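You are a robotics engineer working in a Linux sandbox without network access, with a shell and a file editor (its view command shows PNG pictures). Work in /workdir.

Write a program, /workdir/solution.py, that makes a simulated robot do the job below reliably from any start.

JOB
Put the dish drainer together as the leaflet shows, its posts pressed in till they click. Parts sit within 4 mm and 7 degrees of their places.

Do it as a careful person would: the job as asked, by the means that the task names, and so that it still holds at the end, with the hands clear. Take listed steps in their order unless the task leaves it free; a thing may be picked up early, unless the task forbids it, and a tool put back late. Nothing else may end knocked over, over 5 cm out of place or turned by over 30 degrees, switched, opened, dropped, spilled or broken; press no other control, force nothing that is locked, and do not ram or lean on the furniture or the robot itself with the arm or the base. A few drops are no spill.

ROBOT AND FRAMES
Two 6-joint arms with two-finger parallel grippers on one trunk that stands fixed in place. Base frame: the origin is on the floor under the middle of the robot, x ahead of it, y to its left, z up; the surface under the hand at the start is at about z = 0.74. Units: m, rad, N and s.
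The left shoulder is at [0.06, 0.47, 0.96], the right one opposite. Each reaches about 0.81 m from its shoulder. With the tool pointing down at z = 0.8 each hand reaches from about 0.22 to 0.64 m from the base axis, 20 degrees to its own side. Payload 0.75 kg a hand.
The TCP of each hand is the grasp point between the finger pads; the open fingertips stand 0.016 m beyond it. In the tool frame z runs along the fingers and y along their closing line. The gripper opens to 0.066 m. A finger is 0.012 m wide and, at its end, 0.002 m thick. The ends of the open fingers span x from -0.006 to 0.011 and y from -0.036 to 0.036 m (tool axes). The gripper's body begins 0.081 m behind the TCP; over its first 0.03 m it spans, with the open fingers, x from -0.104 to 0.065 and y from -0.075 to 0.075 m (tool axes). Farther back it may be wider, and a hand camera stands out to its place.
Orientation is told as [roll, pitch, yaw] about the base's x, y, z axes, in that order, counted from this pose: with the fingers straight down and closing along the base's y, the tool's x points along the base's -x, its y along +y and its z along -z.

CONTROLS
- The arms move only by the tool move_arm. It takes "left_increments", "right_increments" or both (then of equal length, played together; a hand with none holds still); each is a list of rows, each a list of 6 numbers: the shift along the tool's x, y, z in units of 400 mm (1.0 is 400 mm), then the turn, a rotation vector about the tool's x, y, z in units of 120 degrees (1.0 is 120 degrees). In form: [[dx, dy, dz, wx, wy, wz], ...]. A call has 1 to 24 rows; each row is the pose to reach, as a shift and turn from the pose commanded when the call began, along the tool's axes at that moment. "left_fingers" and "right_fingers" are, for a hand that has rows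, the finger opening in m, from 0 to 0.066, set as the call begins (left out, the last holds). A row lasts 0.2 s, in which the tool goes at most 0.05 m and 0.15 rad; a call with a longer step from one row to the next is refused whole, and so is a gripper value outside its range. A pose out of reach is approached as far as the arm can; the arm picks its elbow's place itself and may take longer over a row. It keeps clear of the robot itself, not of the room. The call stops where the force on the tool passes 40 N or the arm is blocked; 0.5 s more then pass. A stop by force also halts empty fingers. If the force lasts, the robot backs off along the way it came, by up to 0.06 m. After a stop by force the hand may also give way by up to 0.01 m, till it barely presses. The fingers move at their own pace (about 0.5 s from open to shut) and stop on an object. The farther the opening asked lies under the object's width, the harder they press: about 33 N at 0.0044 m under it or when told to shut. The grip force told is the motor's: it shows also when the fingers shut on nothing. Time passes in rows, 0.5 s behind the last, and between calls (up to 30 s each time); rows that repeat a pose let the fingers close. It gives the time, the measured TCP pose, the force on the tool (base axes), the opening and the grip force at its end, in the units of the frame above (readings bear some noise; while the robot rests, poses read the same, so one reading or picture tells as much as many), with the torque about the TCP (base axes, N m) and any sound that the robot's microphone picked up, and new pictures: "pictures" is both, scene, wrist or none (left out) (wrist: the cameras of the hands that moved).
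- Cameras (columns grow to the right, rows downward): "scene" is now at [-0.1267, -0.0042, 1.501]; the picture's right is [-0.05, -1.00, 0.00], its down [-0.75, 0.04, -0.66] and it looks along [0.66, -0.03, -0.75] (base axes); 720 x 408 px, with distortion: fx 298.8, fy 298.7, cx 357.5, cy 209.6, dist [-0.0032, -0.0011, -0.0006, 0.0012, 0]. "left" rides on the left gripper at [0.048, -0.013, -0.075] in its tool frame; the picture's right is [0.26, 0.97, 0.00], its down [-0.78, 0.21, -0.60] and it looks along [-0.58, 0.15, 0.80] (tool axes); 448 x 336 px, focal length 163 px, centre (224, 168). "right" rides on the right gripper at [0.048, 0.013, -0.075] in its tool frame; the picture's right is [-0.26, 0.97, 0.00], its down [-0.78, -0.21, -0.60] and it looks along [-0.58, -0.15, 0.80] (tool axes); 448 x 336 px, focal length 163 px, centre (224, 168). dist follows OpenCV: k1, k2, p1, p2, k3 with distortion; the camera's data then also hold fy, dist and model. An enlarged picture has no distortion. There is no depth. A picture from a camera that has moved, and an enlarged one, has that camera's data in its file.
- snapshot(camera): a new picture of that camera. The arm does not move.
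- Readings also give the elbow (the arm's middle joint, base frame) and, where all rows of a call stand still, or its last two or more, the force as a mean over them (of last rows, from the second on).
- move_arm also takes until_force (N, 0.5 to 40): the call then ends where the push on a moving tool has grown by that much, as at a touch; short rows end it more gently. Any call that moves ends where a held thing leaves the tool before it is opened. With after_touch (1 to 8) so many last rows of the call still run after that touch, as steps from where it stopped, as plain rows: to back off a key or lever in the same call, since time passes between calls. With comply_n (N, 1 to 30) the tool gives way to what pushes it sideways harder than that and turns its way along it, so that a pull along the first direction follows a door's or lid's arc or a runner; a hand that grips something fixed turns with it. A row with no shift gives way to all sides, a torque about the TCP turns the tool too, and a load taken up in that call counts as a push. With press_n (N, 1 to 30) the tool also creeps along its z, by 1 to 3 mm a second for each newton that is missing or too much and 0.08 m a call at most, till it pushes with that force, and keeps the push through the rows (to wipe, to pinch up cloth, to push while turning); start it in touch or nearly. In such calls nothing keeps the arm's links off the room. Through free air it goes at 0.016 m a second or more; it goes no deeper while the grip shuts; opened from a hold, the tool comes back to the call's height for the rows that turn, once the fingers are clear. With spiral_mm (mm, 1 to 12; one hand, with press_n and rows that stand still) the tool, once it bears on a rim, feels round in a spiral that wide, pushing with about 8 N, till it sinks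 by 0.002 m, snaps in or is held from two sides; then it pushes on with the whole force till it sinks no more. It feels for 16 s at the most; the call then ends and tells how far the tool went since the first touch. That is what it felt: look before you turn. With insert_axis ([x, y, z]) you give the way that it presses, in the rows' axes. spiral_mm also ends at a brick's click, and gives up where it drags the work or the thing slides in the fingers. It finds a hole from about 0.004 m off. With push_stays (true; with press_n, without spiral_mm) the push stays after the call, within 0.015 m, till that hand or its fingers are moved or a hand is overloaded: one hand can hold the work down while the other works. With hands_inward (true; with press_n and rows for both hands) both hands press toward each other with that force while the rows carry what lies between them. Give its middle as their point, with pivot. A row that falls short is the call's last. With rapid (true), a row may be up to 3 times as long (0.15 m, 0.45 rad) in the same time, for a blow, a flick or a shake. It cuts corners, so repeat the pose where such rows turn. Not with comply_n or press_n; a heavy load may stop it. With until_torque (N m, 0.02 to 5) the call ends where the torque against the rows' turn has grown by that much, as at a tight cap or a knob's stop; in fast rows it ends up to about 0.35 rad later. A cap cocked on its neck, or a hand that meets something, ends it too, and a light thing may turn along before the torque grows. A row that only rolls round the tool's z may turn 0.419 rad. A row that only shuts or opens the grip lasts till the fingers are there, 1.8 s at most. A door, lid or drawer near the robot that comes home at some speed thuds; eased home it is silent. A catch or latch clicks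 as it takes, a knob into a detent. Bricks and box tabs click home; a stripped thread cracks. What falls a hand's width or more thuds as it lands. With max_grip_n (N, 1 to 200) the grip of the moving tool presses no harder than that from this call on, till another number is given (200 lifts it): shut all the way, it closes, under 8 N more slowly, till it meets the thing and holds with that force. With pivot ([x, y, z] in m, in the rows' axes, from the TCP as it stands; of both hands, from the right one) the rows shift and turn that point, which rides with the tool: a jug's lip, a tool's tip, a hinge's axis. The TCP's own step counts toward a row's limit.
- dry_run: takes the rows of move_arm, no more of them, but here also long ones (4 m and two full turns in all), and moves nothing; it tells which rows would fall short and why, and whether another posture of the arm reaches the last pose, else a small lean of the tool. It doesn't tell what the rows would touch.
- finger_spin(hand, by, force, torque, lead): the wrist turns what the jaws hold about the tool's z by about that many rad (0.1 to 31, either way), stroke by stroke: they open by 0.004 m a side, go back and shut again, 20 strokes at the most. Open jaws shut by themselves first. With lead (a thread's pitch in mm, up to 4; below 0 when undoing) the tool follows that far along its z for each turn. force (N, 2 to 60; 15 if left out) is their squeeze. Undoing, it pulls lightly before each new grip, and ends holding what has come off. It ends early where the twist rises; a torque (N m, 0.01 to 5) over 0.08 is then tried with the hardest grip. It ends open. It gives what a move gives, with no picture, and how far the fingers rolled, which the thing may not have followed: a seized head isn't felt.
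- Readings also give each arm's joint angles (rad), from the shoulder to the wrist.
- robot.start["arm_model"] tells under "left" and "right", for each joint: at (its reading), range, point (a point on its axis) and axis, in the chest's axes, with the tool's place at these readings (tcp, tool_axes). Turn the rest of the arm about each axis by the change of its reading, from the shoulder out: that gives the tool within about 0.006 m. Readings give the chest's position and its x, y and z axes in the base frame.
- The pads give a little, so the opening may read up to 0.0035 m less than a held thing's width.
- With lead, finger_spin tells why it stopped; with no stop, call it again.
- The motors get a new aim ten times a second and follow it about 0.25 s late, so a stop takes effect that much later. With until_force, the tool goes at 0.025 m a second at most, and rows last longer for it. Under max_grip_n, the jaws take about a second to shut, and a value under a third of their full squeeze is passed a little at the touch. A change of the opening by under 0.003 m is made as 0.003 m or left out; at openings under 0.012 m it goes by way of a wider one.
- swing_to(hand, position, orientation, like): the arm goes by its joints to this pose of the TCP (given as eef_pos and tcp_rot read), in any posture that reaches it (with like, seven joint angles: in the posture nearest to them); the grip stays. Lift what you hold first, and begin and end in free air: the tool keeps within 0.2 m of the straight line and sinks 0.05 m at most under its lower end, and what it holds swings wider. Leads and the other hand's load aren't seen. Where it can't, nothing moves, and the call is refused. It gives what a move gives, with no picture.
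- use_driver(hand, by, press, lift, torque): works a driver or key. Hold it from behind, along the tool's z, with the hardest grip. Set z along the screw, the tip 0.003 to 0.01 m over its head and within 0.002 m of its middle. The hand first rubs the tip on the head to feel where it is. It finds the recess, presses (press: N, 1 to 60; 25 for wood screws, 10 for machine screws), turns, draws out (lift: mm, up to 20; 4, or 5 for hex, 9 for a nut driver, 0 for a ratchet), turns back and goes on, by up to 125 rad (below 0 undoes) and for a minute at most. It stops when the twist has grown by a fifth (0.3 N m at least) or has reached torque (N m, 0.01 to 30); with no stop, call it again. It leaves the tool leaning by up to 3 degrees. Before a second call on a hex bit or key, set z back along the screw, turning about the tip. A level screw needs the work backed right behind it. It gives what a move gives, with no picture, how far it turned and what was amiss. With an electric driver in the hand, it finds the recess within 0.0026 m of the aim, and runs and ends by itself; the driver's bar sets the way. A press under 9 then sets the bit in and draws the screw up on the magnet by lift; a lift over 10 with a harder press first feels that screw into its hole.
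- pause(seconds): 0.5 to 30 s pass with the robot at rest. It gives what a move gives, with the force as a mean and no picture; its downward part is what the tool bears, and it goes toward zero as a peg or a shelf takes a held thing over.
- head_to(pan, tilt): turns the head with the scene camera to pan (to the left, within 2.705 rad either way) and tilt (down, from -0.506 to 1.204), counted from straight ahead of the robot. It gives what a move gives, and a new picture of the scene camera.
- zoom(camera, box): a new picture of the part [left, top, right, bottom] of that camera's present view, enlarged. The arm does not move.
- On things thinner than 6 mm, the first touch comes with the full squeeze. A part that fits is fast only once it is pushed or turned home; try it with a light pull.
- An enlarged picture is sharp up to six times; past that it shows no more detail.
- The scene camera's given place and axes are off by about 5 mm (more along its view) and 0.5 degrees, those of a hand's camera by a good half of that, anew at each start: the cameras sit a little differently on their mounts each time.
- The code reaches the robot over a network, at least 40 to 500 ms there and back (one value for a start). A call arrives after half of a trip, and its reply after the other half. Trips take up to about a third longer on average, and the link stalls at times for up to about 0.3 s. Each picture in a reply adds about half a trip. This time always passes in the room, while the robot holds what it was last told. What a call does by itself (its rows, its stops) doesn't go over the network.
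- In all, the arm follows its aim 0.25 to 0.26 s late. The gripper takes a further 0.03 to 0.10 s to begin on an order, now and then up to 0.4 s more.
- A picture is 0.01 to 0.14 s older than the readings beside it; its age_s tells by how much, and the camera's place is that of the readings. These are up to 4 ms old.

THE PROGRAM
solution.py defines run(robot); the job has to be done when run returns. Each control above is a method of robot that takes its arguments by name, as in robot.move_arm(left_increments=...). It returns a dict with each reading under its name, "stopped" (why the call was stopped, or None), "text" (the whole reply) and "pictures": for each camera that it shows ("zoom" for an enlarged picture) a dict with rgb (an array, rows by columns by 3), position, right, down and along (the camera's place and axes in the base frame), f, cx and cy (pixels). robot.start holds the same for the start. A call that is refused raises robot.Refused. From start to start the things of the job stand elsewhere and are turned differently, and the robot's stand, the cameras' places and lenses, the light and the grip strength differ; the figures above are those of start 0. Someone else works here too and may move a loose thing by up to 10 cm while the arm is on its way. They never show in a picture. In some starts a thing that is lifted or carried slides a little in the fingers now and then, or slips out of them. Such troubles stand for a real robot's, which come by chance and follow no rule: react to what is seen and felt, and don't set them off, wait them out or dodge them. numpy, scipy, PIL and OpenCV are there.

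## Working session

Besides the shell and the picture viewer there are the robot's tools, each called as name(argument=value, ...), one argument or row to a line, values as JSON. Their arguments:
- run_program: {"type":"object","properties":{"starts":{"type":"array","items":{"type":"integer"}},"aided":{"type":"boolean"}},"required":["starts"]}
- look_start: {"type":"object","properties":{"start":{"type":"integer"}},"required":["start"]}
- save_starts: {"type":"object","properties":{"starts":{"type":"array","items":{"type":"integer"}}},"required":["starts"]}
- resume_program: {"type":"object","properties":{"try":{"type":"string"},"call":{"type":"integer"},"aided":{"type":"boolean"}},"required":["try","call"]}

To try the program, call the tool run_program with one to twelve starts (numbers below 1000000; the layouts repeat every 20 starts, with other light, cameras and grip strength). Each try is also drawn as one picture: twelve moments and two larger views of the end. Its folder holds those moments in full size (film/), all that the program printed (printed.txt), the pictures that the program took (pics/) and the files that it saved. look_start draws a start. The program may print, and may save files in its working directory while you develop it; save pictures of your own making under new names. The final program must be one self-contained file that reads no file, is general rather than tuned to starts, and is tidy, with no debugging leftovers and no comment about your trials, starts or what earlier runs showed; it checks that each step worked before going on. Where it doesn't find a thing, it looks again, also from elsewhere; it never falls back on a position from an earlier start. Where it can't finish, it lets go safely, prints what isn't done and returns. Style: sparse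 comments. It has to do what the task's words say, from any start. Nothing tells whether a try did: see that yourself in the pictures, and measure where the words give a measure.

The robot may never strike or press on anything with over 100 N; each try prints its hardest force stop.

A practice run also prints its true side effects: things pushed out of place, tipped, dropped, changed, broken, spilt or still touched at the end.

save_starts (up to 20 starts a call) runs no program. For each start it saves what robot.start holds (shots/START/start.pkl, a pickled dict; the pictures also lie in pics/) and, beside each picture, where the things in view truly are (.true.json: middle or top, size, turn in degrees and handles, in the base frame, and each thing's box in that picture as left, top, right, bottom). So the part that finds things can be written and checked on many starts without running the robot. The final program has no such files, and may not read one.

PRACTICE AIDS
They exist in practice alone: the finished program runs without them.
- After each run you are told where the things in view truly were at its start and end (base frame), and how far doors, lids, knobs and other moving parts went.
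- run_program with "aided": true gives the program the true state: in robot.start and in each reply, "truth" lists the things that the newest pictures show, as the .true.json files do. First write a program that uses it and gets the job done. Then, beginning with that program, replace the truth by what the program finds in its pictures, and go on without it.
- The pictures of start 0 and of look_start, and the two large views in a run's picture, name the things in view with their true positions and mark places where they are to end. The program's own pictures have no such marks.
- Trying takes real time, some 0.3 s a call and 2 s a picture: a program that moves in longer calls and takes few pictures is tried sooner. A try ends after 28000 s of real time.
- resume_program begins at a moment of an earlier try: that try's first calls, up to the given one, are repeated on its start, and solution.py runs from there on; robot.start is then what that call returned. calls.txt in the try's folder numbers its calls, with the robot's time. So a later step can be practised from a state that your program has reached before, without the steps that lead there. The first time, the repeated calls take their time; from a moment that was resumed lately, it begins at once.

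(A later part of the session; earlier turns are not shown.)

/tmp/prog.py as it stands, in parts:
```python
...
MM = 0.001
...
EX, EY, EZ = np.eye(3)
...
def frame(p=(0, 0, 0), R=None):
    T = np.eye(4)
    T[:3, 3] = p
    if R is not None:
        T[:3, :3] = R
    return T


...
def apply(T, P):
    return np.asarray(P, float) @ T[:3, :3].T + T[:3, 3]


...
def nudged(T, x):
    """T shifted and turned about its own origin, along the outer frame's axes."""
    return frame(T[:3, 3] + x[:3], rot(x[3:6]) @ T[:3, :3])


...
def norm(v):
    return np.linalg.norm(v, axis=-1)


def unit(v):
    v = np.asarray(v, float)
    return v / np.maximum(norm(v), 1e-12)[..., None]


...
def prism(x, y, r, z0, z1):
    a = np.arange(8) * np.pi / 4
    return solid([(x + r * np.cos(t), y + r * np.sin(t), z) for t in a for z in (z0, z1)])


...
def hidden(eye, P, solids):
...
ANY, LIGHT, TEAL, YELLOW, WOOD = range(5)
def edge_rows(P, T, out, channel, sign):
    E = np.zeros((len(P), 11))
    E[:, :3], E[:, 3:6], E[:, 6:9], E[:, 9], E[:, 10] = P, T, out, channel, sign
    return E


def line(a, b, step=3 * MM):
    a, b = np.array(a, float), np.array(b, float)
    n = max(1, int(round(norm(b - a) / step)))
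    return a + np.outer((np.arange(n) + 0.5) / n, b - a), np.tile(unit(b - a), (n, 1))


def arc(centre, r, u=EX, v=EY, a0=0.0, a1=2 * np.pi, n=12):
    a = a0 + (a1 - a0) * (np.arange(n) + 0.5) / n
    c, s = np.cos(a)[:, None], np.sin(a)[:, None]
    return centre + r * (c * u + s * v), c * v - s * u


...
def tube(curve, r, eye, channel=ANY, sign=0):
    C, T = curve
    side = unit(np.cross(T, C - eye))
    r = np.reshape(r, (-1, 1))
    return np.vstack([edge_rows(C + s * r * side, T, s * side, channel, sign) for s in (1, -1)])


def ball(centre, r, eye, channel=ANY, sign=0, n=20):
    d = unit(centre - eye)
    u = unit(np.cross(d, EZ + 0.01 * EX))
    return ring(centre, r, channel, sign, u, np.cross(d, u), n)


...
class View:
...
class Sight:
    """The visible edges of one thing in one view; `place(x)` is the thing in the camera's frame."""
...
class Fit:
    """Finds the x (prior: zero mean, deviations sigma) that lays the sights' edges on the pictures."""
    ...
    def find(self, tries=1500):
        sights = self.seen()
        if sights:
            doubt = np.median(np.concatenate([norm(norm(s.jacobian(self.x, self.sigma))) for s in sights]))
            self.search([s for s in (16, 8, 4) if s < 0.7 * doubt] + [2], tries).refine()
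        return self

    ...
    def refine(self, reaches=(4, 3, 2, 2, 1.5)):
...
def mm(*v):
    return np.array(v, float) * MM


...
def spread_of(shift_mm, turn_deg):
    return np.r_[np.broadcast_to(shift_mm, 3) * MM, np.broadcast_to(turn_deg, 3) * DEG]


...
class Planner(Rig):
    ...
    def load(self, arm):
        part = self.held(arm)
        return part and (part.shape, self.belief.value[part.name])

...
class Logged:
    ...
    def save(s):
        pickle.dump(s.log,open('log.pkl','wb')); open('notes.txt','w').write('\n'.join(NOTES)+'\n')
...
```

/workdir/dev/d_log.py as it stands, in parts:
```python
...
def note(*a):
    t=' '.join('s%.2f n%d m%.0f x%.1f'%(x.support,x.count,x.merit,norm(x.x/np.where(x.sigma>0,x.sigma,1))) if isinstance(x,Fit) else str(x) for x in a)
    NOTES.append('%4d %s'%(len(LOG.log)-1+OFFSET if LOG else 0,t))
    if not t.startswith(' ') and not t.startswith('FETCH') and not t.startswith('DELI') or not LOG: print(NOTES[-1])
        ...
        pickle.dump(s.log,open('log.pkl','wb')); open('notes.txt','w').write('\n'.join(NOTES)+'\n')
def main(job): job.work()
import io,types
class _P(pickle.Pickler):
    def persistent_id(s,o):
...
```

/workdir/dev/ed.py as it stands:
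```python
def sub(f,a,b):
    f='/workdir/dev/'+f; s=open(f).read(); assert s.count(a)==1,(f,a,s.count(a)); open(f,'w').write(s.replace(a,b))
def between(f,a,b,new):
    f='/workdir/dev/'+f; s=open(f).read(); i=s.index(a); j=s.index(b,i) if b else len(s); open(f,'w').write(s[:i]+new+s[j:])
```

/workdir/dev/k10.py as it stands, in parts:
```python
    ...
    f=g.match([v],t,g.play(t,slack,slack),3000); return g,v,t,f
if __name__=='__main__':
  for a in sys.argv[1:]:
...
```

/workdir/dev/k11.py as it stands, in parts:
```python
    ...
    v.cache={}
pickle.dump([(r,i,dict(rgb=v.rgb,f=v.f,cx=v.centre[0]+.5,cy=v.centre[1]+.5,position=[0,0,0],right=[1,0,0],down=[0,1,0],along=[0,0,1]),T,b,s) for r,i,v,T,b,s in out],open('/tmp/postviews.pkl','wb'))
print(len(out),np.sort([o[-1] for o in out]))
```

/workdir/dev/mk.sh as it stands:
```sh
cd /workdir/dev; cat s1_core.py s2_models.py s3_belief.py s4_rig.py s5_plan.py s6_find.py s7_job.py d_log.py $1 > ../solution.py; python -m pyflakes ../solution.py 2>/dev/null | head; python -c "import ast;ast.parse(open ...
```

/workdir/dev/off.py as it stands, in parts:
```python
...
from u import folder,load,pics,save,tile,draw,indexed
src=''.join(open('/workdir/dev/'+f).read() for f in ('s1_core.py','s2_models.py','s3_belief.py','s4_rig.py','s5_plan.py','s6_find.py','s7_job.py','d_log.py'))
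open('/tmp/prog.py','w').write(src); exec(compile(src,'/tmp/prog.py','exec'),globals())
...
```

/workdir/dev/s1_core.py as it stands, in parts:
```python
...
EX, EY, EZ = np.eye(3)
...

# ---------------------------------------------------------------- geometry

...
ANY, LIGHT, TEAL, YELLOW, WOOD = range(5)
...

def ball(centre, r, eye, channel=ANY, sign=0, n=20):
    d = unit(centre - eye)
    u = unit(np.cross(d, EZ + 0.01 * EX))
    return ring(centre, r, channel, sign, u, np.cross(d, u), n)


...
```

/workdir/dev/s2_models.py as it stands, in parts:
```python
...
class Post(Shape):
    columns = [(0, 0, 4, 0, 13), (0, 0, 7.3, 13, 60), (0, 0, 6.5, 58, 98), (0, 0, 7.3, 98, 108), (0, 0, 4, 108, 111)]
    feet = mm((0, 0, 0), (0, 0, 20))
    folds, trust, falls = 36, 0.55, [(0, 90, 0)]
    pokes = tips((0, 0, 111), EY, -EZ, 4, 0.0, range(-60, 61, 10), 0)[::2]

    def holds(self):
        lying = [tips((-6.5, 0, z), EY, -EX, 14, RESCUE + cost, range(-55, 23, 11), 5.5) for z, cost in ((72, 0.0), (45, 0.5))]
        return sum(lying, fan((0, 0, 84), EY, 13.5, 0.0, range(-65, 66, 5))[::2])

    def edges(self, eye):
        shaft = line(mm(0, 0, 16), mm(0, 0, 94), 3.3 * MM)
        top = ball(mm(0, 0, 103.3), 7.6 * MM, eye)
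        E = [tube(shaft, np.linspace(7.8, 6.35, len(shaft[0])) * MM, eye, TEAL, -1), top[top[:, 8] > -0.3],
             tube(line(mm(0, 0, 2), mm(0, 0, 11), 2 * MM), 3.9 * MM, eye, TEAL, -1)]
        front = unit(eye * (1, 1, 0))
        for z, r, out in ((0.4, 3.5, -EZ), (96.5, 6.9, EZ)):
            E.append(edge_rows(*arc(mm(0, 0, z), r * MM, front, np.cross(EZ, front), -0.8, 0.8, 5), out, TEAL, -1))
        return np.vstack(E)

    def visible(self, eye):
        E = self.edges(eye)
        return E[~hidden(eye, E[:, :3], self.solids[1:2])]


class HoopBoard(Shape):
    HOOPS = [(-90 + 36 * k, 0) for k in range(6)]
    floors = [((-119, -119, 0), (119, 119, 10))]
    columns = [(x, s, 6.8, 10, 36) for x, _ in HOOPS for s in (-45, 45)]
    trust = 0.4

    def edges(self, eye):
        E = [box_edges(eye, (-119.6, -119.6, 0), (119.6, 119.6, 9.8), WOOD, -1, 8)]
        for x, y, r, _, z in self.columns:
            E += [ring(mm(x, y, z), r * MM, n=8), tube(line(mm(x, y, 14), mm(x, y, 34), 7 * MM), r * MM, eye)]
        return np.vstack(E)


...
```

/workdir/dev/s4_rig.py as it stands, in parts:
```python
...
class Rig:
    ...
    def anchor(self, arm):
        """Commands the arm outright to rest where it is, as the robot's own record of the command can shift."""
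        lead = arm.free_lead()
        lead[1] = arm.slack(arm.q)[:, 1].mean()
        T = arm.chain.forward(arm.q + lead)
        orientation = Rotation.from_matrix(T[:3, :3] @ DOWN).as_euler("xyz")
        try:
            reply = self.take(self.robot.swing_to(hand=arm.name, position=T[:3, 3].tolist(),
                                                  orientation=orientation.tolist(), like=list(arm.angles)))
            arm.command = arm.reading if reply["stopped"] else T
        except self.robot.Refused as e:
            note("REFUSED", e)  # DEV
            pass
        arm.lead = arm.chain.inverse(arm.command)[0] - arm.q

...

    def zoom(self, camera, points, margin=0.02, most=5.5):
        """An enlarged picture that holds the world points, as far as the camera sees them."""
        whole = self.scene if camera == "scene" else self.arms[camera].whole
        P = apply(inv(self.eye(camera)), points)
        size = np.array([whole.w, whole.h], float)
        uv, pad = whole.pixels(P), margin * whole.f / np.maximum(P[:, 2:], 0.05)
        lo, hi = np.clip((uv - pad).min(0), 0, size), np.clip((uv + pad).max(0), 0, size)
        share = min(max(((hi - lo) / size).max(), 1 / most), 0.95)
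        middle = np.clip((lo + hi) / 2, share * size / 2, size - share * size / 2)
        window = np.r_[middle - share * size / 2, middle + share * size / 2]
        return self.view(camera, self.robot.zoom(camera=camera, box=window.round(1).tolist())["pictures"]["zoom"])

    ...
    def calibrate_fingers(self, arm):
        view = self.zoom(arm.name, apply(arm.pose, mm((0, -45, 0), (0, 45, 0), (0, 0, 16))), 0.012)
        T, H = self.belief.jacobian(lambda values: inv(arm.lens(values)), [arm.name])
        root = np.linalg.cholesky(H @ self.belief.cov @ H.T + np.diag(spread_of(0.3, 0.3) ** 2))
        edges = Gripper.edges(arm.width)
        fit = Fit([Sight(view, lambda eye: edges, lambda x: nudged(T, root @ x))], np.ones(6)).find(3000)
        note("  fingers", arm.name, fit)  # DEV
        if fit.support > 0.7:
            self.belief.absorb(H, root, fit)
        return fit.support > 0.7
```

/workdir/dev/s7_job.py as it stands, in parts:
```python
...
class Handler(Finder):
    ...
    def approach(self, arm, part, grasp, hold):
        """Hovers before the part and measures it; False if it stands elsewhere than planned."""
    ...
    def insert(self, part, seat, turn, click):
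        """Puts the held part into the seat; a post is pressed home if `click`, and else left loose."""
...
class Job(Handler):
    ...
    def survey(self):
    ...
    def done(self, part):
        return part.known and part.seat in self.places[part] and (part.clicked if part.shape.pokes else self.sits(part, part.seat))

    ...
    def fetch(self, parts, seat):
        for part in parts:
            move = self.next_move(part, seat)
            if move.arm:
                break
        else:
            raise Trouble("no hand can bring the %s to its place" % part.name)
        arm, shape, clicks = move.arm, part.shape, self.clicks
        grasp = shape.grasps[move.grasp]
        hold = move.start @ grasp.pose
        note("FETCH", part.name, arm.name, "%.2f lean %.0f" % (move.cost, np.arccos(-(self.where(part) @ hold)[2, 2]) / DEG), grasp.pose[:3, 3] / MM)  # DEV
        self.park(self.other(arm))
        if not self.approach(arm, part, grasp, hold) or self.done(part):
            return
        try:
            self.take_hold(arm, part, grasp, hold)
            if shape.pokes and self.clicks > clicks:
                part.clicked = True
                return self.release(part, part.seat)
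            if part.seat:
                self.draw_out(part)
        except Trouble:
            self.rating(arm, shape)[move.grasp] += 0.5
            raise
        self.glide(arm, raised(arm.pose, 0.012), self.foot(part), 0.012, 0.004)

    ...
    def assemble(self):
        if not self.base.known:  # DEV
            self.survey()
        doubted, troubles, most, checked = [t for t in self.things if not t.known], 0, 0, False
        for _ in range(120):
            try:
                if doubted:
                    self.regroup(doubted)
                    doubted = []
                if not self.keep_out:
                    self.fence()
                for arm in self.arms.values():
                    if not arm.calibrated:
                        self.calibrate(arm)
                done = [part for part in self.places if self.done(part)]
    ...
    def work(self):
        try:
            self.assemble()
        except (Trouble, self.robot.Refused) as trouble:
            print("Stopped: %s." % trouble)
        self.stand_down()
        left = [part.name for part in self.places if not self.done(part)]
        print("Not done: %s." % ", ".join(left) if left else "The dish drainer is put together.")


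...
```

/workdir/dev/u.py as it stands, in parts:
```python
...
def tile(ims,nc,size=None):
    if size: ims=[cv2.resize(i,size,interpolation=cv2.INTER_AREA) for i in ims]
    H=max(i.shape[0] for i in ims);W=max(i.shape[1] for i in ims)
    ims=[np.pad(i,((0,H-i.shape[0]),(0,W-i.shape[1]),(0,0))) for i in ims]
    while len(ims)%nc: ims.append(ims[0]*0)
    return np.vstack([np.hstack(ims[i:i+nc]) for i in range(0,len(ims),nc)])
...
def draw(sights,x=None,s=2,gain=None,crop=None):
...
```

```bash
cd /workdir/dev; cat > k12.py <<'EOF'
from off import *
C=[(r,i,View(p),T,b,s) for r,i,p,T,b,s in pickle.load(open('/tmp/postviews.pkl','rb'))]
G=dict(a=7.6,c=7.6,z=103.3,collar=96.5,rc=6.9,r0=7.8,r1=6.35)
class P(Post):
    def edges(self, eye):
        shaft = line(mm(0, 0, 16), mm(0, 0, 94), 3.3 * MM)
        stretch=np.array([1,1,G['c']/G['a']]); c=mm(0,0,G['z'])
        d=(eye-c)/stretch; r=G['a']*MM; k=r/norm(d)
        top = ball(k*k*d, r*np.sqrt(1-k*k), d)
        top[:,:3]=c+top[:,:3]*stretch; top[:,3:6]*=stretch
        E = [tube(shaft, np.linspace(G['r0'], G['r1'], len(shaft[0])) * MM, eye, TEAL, -1),
             tube(line(mm(0, 0, 2), mm(0, 0, 11), 2 * MM), 3.9 * MM, eye, TEAL, -1)]
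        front = unit(eye * (1, 1, 0))
        for z, r, out in ((0.4, 3.5, -EZ), (G['collar'], G['rc'], EZ)):
            E.append(edge_rows(*arc(mm(0, 0, z), r * MM, front, np.cross(EZ, front), -0.8, 0.8, 5), out, TEAL, -1))
        E=np.vstack(E); E=E[~hidden(eye,E[:,:3],[self.solids[1],HEAD])]
        return np.vstack([E,top[top[:,2]>G.get('low',99)*MM]])
    visible=edges
HEAD=prism(*mm(0,0,7.6,99,104))
p=P()
def ev():
    S=[];F=[]
    for r,i,v,T,b,s in C:
        f=Fit([Sight(v,p.visible,lambda x:nudged(T@frame(p.middle),x)@frame(-p.middle),b)],spread_of(1,1)).refine((4,3,2,1.5)); S.append(f.support); F.append(f)
    return np.array(S),F
if __name__=='__main__':
    S,F=ev(); print(S.mean(),np.sort(S)[:15]); best=S.mean()
    G['low']=99
    for it in range(3):
        for name,steps in ((('c','z'),(1,-1)),(('c',),(.6,)),(('z',),(.5,)),(('a',),(.2,)),(('collar',),(.4,)),(('rc',),(.2,)),(('r0',),(.15,)),(('r1',),(.15,)),(('low',),(1,))):
            for sg in (1,-1):
                while True:
                    old=dict(G)
                    for n,s in zip(name,steps): G[n]+=sg*s
                    m=ev()[0].mean()
                    if m>best+0.0015: best=m
                    else: G.update(old); break
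        print(best,G,flush=True)
    S,F=ev(); print(np.sort(S))
    ims=[]
    for k in np.argsort(S)[:6]:
        im=draw(F[k].sights,F[k].x,2); im=im[0] if isinstance(im,list) else im; ims.append(cv2.resize(im,None,fx=400/im.shape[0],fy=400/im.shape[0],interpolation=cv2.INTER_AREA))
    save('v',tile(ims,3))
EOF
time python k12.py
```

```text
0.7805860293137721 [0.31 0.46 0.48 0.48 0.51 0.52 0.53 0.55 0.56 0.62 0.63 0.65 0.77 0.79 0.81]
0.8086277676738387 {'a': 7.6, 'c': 8.6, 'z': 102.3, 'collar': 96.5, 'rc': 6.5, 'r0': 7.95, 'r1': 6.35, 'low': 100}
0.8086277676738387 {'a': 7.6, 'c': 8.6, 'z': 102.3, 'collar': 96.5, 'rc': 6.5, 'r0': 7.95, 'r1': 6.35, 'low': 100}
0.8086277676738387 {'a': 7.6, 'c': 8.6, 'z': 102.3, 'collar': 96.5, 'rc': 6.5, 'r0': 7.95, 'r1': 6.35, 'low': 100}
[0.33 0.44 0.54 0.58 0.59 0.59 0.6  0.62 0.63 0.64 0.72 0.73 0.74 0.8  0.81 0.85 0.86 0.86 0.86 0.87 0.87 0.88 0.88 0.89 0.89 0.9  0.9  0.9  0.91 0.91 0.91 0.92 0.92 0.92 0.92 0.92 0.93 0.93 0.94
 0.94 0.98 0.98 0.99]
real	0m46.687s
user	0m46.735s
sys	0m0.148s
```

View /workdir/pics/v.png

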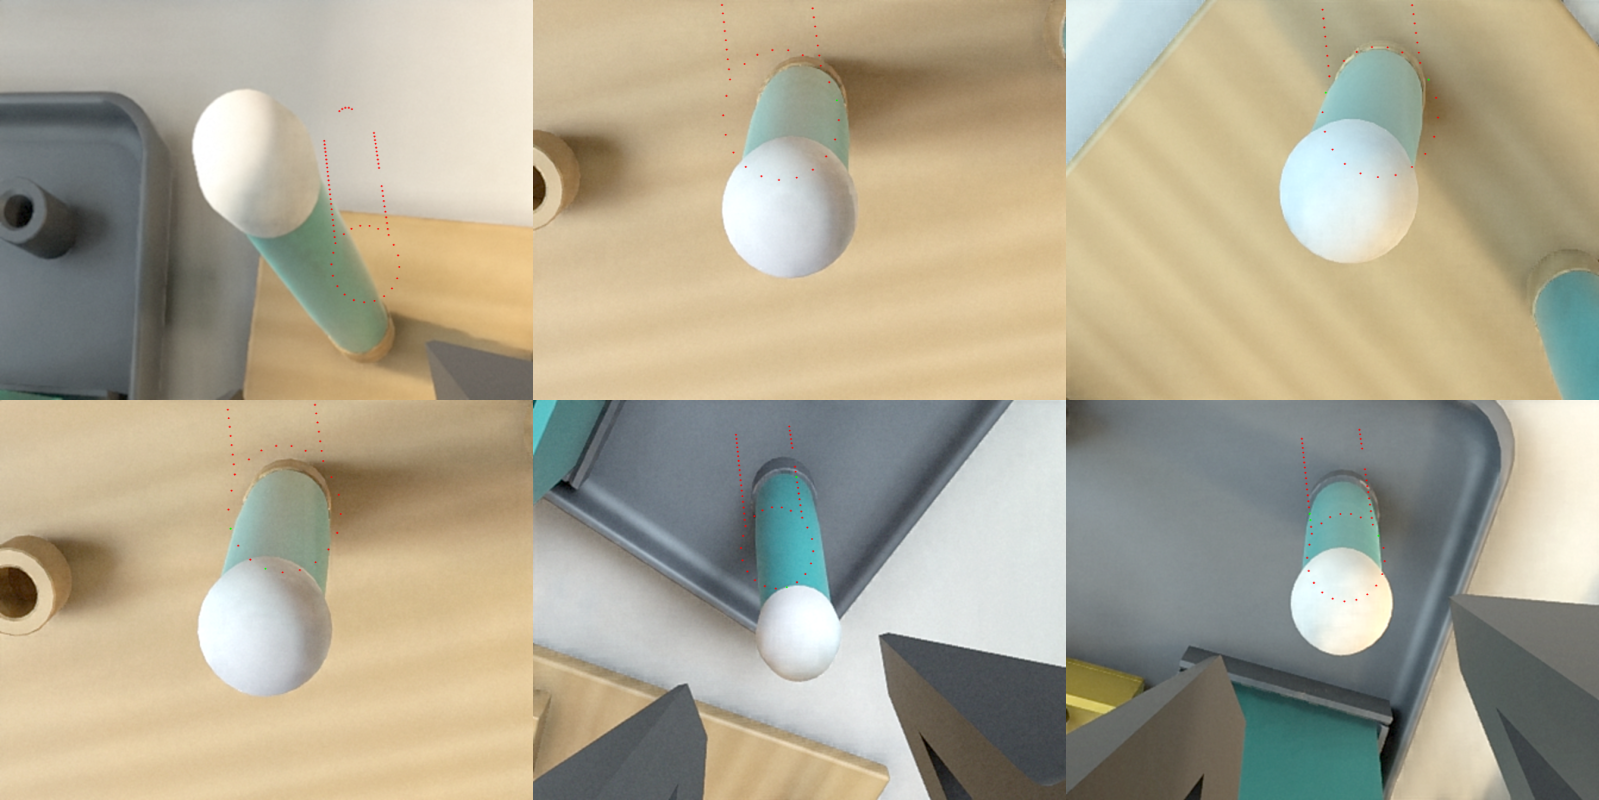

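```bash
cd /workdir/dev; sed -i 's/lambda x:nudged(T@frame/lambda x,T=T:nudged(T@frame/' k12.py; cat > k13.py <<'EOF'
from k12 import *
import k12
G.update(c=8.6,z=102.3,rc=6.5,r0=7.9,low=100)
raw=pickle.load(open('/tmp/postviews.pkl','rb'))
for cap in (99,4,3,2.2):
    C.clear()
    for r,i,pic,T,b,s in raw:
        k=min(1,cap/(pic['f']/apply(T,p.middle)[2]/1e3))
        q=dict(pic,rgb=cv2.resize(pic['rgb'],None,fx=k,fy=k,interpolation=cv2.INTER_AREA),f=pic['f']*k,cx=pic['cx']*k,cy=pic['cy']*k)
        C.append((r,i,View(q),T,b,s))
    S,F=ev(); print(cap,'%.3f'%S.mean(),np.sort(S)[:14])
    if cap==3:
        ims=[]
        for k in np.argsort(S)[:6]:
            im=draw(F[k].sights,F[k].x,3); im=im[0] if isinstance(im,list) else im; ims.append(cv2.resize(im,(533,400),interpolation=cv2.INTER_AREA))
        save('v',tile(ims,3))
EOF
python k13.py
```

```text
99 0.807 [0.33 0.46 0.51 0.52 0.55 0.6  0.61 0.62 0.63 0.64 0.68 0.72 0.75 0.78]
4 0.826 [0.33 0.55 0.6  0.63 0.63 0.65 0.66 0.66 0.7  0.7  0.72 0.75 0.78 0.82]
3 0.837 [0.32 0.56 0.64 0.64 0.66 0.67 0.7  0.76 0.76 0.76 0.76 0.76 0.78 0.84]
2.2 0.876 [0.46 0.66 0.68 0.7  0.8  0.81 0.82 0.82 0.83 0.84 0.86 0.86 0.87 0.87]
```

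View /workdir/pics/v.png

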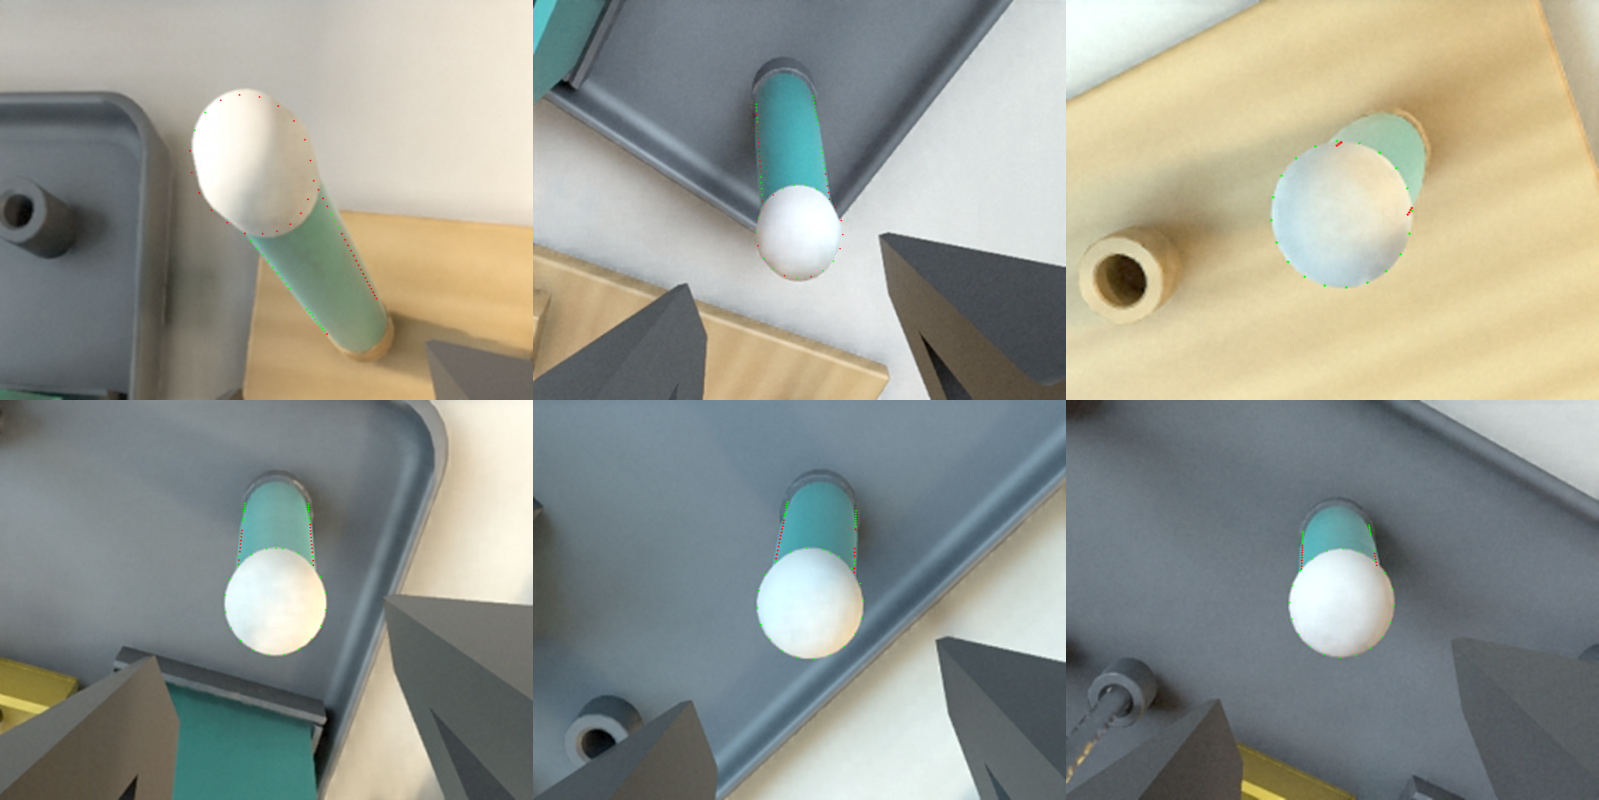

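```bash
cd /workdir/dev; sed -i 's/len(shaft\[0\])) \* MM, eye, TEAL, -1),/len(shaft[0])) * MM, eye, *((ANY,0) if unit(eye-mm(0,0,55))[2]>G.get("steep",2) else (TEAL,-1))),/' k12.py; cat > k13.py <<'EOF'
from k12 import *
import k12
G.update(c=8.6,z=102.3,rc=6.5,r0=7.9,low=100)
raw=pickle.load(open('/tmp/postviews.pkl','rb'))
def ev2():
    S=[];F=[]
    for r,i,v,T,b,s in C:
        f=Fit([Sight(v,p.visible,lambda x,T=T:nudged(T@frame(p.middle),x)@frame(-p.middle),b)],spread_of(1,1)).find(1500); S.append(f.support); F.append(f)
    return np.array(S),F
for steep in (2,0.9,0.8,0.6):
  G['steep']=steep
  for cap in (99,3,2.5):
    C.clear()
    for r,i,pic,T,b,s in raw:
        k=min(1,cap/(pic['f']/apply(T,p.middle)[2]/1e3))
        q=dict(pic,rgb=cv2.resize(pic['rgb'],None,fx=k,fy=k,interpolation=cv2.INTER_AREA),f=pic['f']*k,cx=pic['cx']*k,cy=pic['cy']*k)
        C.append((r,i,View(q),T,b,s))
    S,F=ev2(); print(steep,cap,'%.3f'%S.mean(),np.sort(S)[:14],min(f.count for f in F))
EOF
python k13.py
```

```text
2 99 0.805 [0.3  0.45 0.49 0.52 0.57 0.6  0.61 0.62 0.63 0.64 0.67 0.71 0.75 0.78] 20
2 3 0.836 [0.35 0.56 0.63 0.64 0.66 0.67 0.7  0.75 0.75 0.76 0.76 0.76 0.78 0.83] 20
2 2.5 0.856 [0.41 0.63 0.66 0.67 0.67 0.78 0.79 0.8  0.8  0.8  0.83 0.84 0.85 0.85] 20
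0.9 99 0.829 [0.4  0.58 0.59 0.62 0.64 0.65 0.66 0.7  0.7  0.72 0.75 0.78 0.79 0.83] 20
0.9 3 0.853 [0.58 0.62 0.69 0.71 0.71 0.75 0.75 0.77 0.77 0.77 0.78 0.78 0.82 0.83] 20
0.9 2.5 0.875 [0.62 0.71 0.75 0.77 0.79 0.8  0.8  0.82 0.83 0.84 0.85 0.85 0.86 0.86] 20
0.8 99 0.832 [0.59 0.59 0.59 0.62 0.65 0.65 0.66 0.68 0.7  0.7  0.75 0.78 0.79 0.82] 20
0.8 3 0.857 [0.58 0.62 0.69 0.71 0.71 0.73 0.75 0.77 0.78 0.78 0.82 0.83 0.85 0.86] 20
0.8 2.5 0.878 [0.62 0.74 0.74 0.76 0.8  0.81 0.82 0.84 0.84 0.85 0.85 0.85 0.86 0.86] 20
0.6 99 0.820 [0.4  0.56 0.56 0.61 0.64 0.65 0.66 0.7  0.71 0.73 0.73 0.75 0.79 0.8 ] 20
0.6 3 0.844 [0.58 0.58 0.62 0.69 0.71 0.71 0.75 0.75 0.77 0.78 0.78 0.8  0.8  0.82] 20
0.6 2.5 0.868 [0.62 0.69 0.7  0.74 0.77 0.8  0.81 0.81 0.82 0.82 0.82 0.82 0.84 0.84] 20
```

```bash
cd /workdir/dev; grep -n "ball(" s?_*.py; cat > /tmp/e3.py <<'EOF'
import sys; sys.path.insert(0,'/workdir/dev')
from ed import *
between('s1_core.py','def ball(','# ------------------------------------------------','''def egg(centre, r, height, eye, n=28):
    """The outline of an upright spheroid."""
    stretch = np.array([1, 1, height / r])
    d = unit((centre - eye) / stretch)
    u = unit(np.cross(d, EZ + 0.01 * EX))
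    P, T = arc(np.zeros(3), r, u, np.cross(d, u), n=n)
    return edge_rows(centre + P * stretch, T * stretch, P / r, ANY, 0)


''')
between('s2_models.py','''    def edges(self, eye):
        shaft = line(mm(0, 0, 16)''','class HoopBoard','''    def edges(self, eye):
        shaft, front = line(mm(0, 0, 16), mm(0, 0, 94), 3.3 * MM), unit(eye * (1, 1, 0))
        # Seen nearly from above, the shaft loses its colour.
        tint = (ANY, 0) if unit(eye - self.middle)[2] > 0.85 else (TEAL, -1)
        E = [tube(shaft, np.linspace(7.9, 6.35, len(shaft[0])) * MM, eye, *tint),
             tube(line(mm(0, 0, 2), mm(0, 0, 11), 2 * MM), 3.9 * MM, eye, TEAL, -1)]
        for z, r, out in ((0.4, 3.5, -EZ), (96.5, 6.5, EZ)):
            E.append(edge_rows(*arc(mm(0, 0, z), r * MM, front, np.cross(EZ, front), -0.8, 0.8, 5), out, TEAL, -1))
        return np.vstack(E)

    def visible(self, eye):
        E, head = self.edges(eye), egg(mm(0, 0, 102.3), 7.6 * MM, 8.6 * MM, eye)
        return np.vstack([E[~hidden(eye, E[:, :3], [self.solids[1], self.screen])], head[head[:, 2] > 0.1]])


''')
sub('s2_models.py','''    folds, trust, falls = 36, 0.55, [(0, 90, 0)]
''','''    screen = prism(*mm(0, 0, 7.9, 99, 104))
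    folds, trust, falls = 36, 0.55, [(0, 90, 0)]
''')
sub('s4_rig.py','''    def zoom(self, camera, points, margin=0.02, most=5.5):
        """An enlarged picture that holds the world points, as far as the camera sees them."""''','''    def zoom(self, camera, points, margin=0.02, grain=0.35 * MM):
        """An enlarged picture that holds the world points, as far as the camera sees them, with pixels no finer than `grain`."""''')
sub('s4_rig.py','share = min(max(((hi - lo) / size).max(), 1 / most), 0.95)','share = min(max(((hi - lo) / size).max(), 1 / 5.5, grain * whole.f / max(P[:, 2].mean(), 0.05)), 0.95)')
sub('s4_rig.py','(0, 0, 16))), 0.012)','(0, 0, 16))), 0.012, 0.0)')
sub('s7_job.py','''        if not self.approach(arm, part, grasp, hold) or self.done(part):
            return
        try:
''','''        try:
            if not self.approach(arm, part, grasp, hold) or self.done(part):
                return
''')
EOF
python /tmp/e3.py; sh mk.sh; cat > k14.py <<'EOF'
from off import *
raw=pickle.load(open('/tmp/postviews.pkl','rb')); p=Post(); S=[]
for r,i,pic,T,b,s in raw:
    k=min(1,2.86/(pic['f']/apply(T,p.middle)[2]/1e3))
    q=dict(pic,rgb=cv2.resize(pic['rgb'],None,fx=k,fy=k,interpolation=cv2.INTER_AREA),f=pic['f']*k,cx=pic['cx']*k,cy=pic['cy']*k)
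    f=Fit([Sight(View(q),p.visible,lambda x,T=T:nudged(T@frame(p.middle),x)@frame(-p.middle),b)],spread_of(1,1)).find(1500); S.append((f.support,f.count))
S=np.array(S); print(S[:,0].mean(),np.sort(S[:,0])[:12],S[:,1].min())
EOF
python k14.py; cat g7.py | head -40
```

```text
s1_core.py:178:def ball(centre, r, eye, channel=ANY, sign=0, n=20):
s2_models.py:318:        top = ball(mm(0, 0, 103.3), 7.6 * MM, eye)
0.8534355643683882 [0.58 0.62 0.67 0.68 0.69 0.75 0.76 0.78 0.81 0.82 0.83 0.85] 28.0
# fallen-part benchmark through the program's own spot()
from g4 import *
import off
def truths(L,i,name):
    key={'hoop':'plate hoop','post':'glass post','divi':'divider','spon':'sponge','cutl':'cutlery'}[name[:4]]
    return [t for t in L[i][2]['truth'] if key in t['name']]
def err(T,shape,ts):
    c=apply(T,shape.middle); t=min(ts,key=lambda t:norm(c-t['centre'])); return norm(c-t['centre'])/MM, tilt_of(T)/DEG-t['tilt'],t
def prep(run,i,name):
    L=load(run); g,v=replay(L,next((k for k in range(i+1,min(i+5,len(L))) if L[k][0]=='zoom' and L[k][1]['camera']!='scene'),i)); g.by={t.name:t for t in g.things}
    g.earlier=[v[k] for k in (3,4,5,6,7) if k in v and v[k].camera=='scene' and L[k][0]=='zoom'][:3]
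    g0,_=replay(L,40)
    for t,t0 in zip(g.things,g0.things): t.first=g0.hull(t0) if t0.known else None
    hv=next((v[k] for k in (i+1,i+2,i+3,i+4) if k in v and v[k].camera!='scene'),None)
    return g,v[i],hv,L
def one(a):
    run,i,name=a
    g,v,hv,L=prep(run,i,name); thing=g.by[name]; shape=thing.shape; t0=time.process_time(); ts=truths(L,i,name)
    notes=[]; off.note=lambda *a:notes.append(a)
    g.peer=lambda *a:True; g.go=lambda *a:None; g.zoom=lambda c,*a:v if c=='scene' else hv or v
    ok=g.spot(thing,[v]); e=err(g.where(thing),shape,ts)
    best=max([a[-1].merit for a in notes if a[0]=='  rival'] or [0])
    good=ok and e[0]<8 and min(abs(e[1]),abs(e[1]+2*e[2]['tilt']-180) if name[0] in 'hdp' else 99)<15
    w=hv or v; T=inv(g.eye(w.camera))@g.where(thing); im=draw(Sight(w,shape.visible,lambda x:T),np.zeros(1),1); im=cv2.resize(im,(280,240),interpolation=cv2.INTER_AREA)
    cv2.putText(im,run[4:]+' '+name,(5,16),0,0.5,(255,255,0),1)
    return '%s %s t%d %s m%.0f e%.0f t%.0f %.0fs'%(run[4:],name,e[2]['tilt'],'ok' if good else 'WRONG' if ok else 'none',best,e[0],e[1],time.process_time()-t0),im,good
if __name__=='__main__':
    from multiprocessing import Pool
    cv2.setNumThreads(1)
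    for a in sys.argv[1:]: exec(a,vars(off))
    A=[('032:%d'%s,i,name) for s in (1,2,4,5,9,13) for i,name,at in drops('032:%d'%s)]
    R=Pool(2).map(one,A,1)
    print(sys.argv[1:],sum(r[2] for r in R),len(R),'|'.join(r[0] for r in R if not r[2]), 'time',np.mean([float(r[0].split()[-1][:-1]) for r in R]))
    save('v',tile([r[1] for r in R],7))
```

```bash
cd /workdir/dev; cat > /tmp/e4.py <<'EOF'
import sys; sys.path.insert(0,'/workdir/dev')
from ed import *
sub('s4_rig.py','''Refused as e:
            note("REFUSED", e)  # DEV''','''Refused:
            note("REFUSED")  # DEV''')
sub('s7_job.py','''        if not self.base.known:  # DEV
            self.survey()
''','')
sub('s7_job.py','''        try:
            self.assemble()
        except (Trouble, self.robot.Refused) as trouble:
            print("Stopped''','''        try:
            self.survey()
            self.assemble()
        except (Trouble, self.robot.Refused) as trouble:
            print("Stopped''')
sub('d_log.py','def main(job): job.work()','''def main(job):
    if RESUME: job.survey=lambda:None
    job.work()''')
EOF
python /tmp/e4.py; sh mk.sh; python b2.py 0 7 | cut -c1-200; grep -c DEV ../solution.py; tail -3 ../solution.py | cut -c1-100
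```

```text
0  h:L10 h:L30 h:L10 h:L10 h:L10 h:L10 s:R6w c:R12 d:R20 d:R10 p:R40>b p:L40 p:R40>b p:L40 p:R40 p:R25 6s
7  h:L30 h:L30 h:L10 h:L10 h:L10 h:L10 s:R0w>[ 0.24 -0.04] s:L0w c:R12>[ 0.25 -0.1 ] c:L12 d:L30 d:L30 p:L45 p:R35 p:R15 p:R0 9s
25
        LOG.rig=job; main(job)
    except Exception: note('ERROR',' | '.join(l.strip() for l in traceback.format_exc().split('\n') 
    finally: note('cpu %.0f calls %d'%(time.process_time()-t,len(LOG.log))); LOG.save()
```

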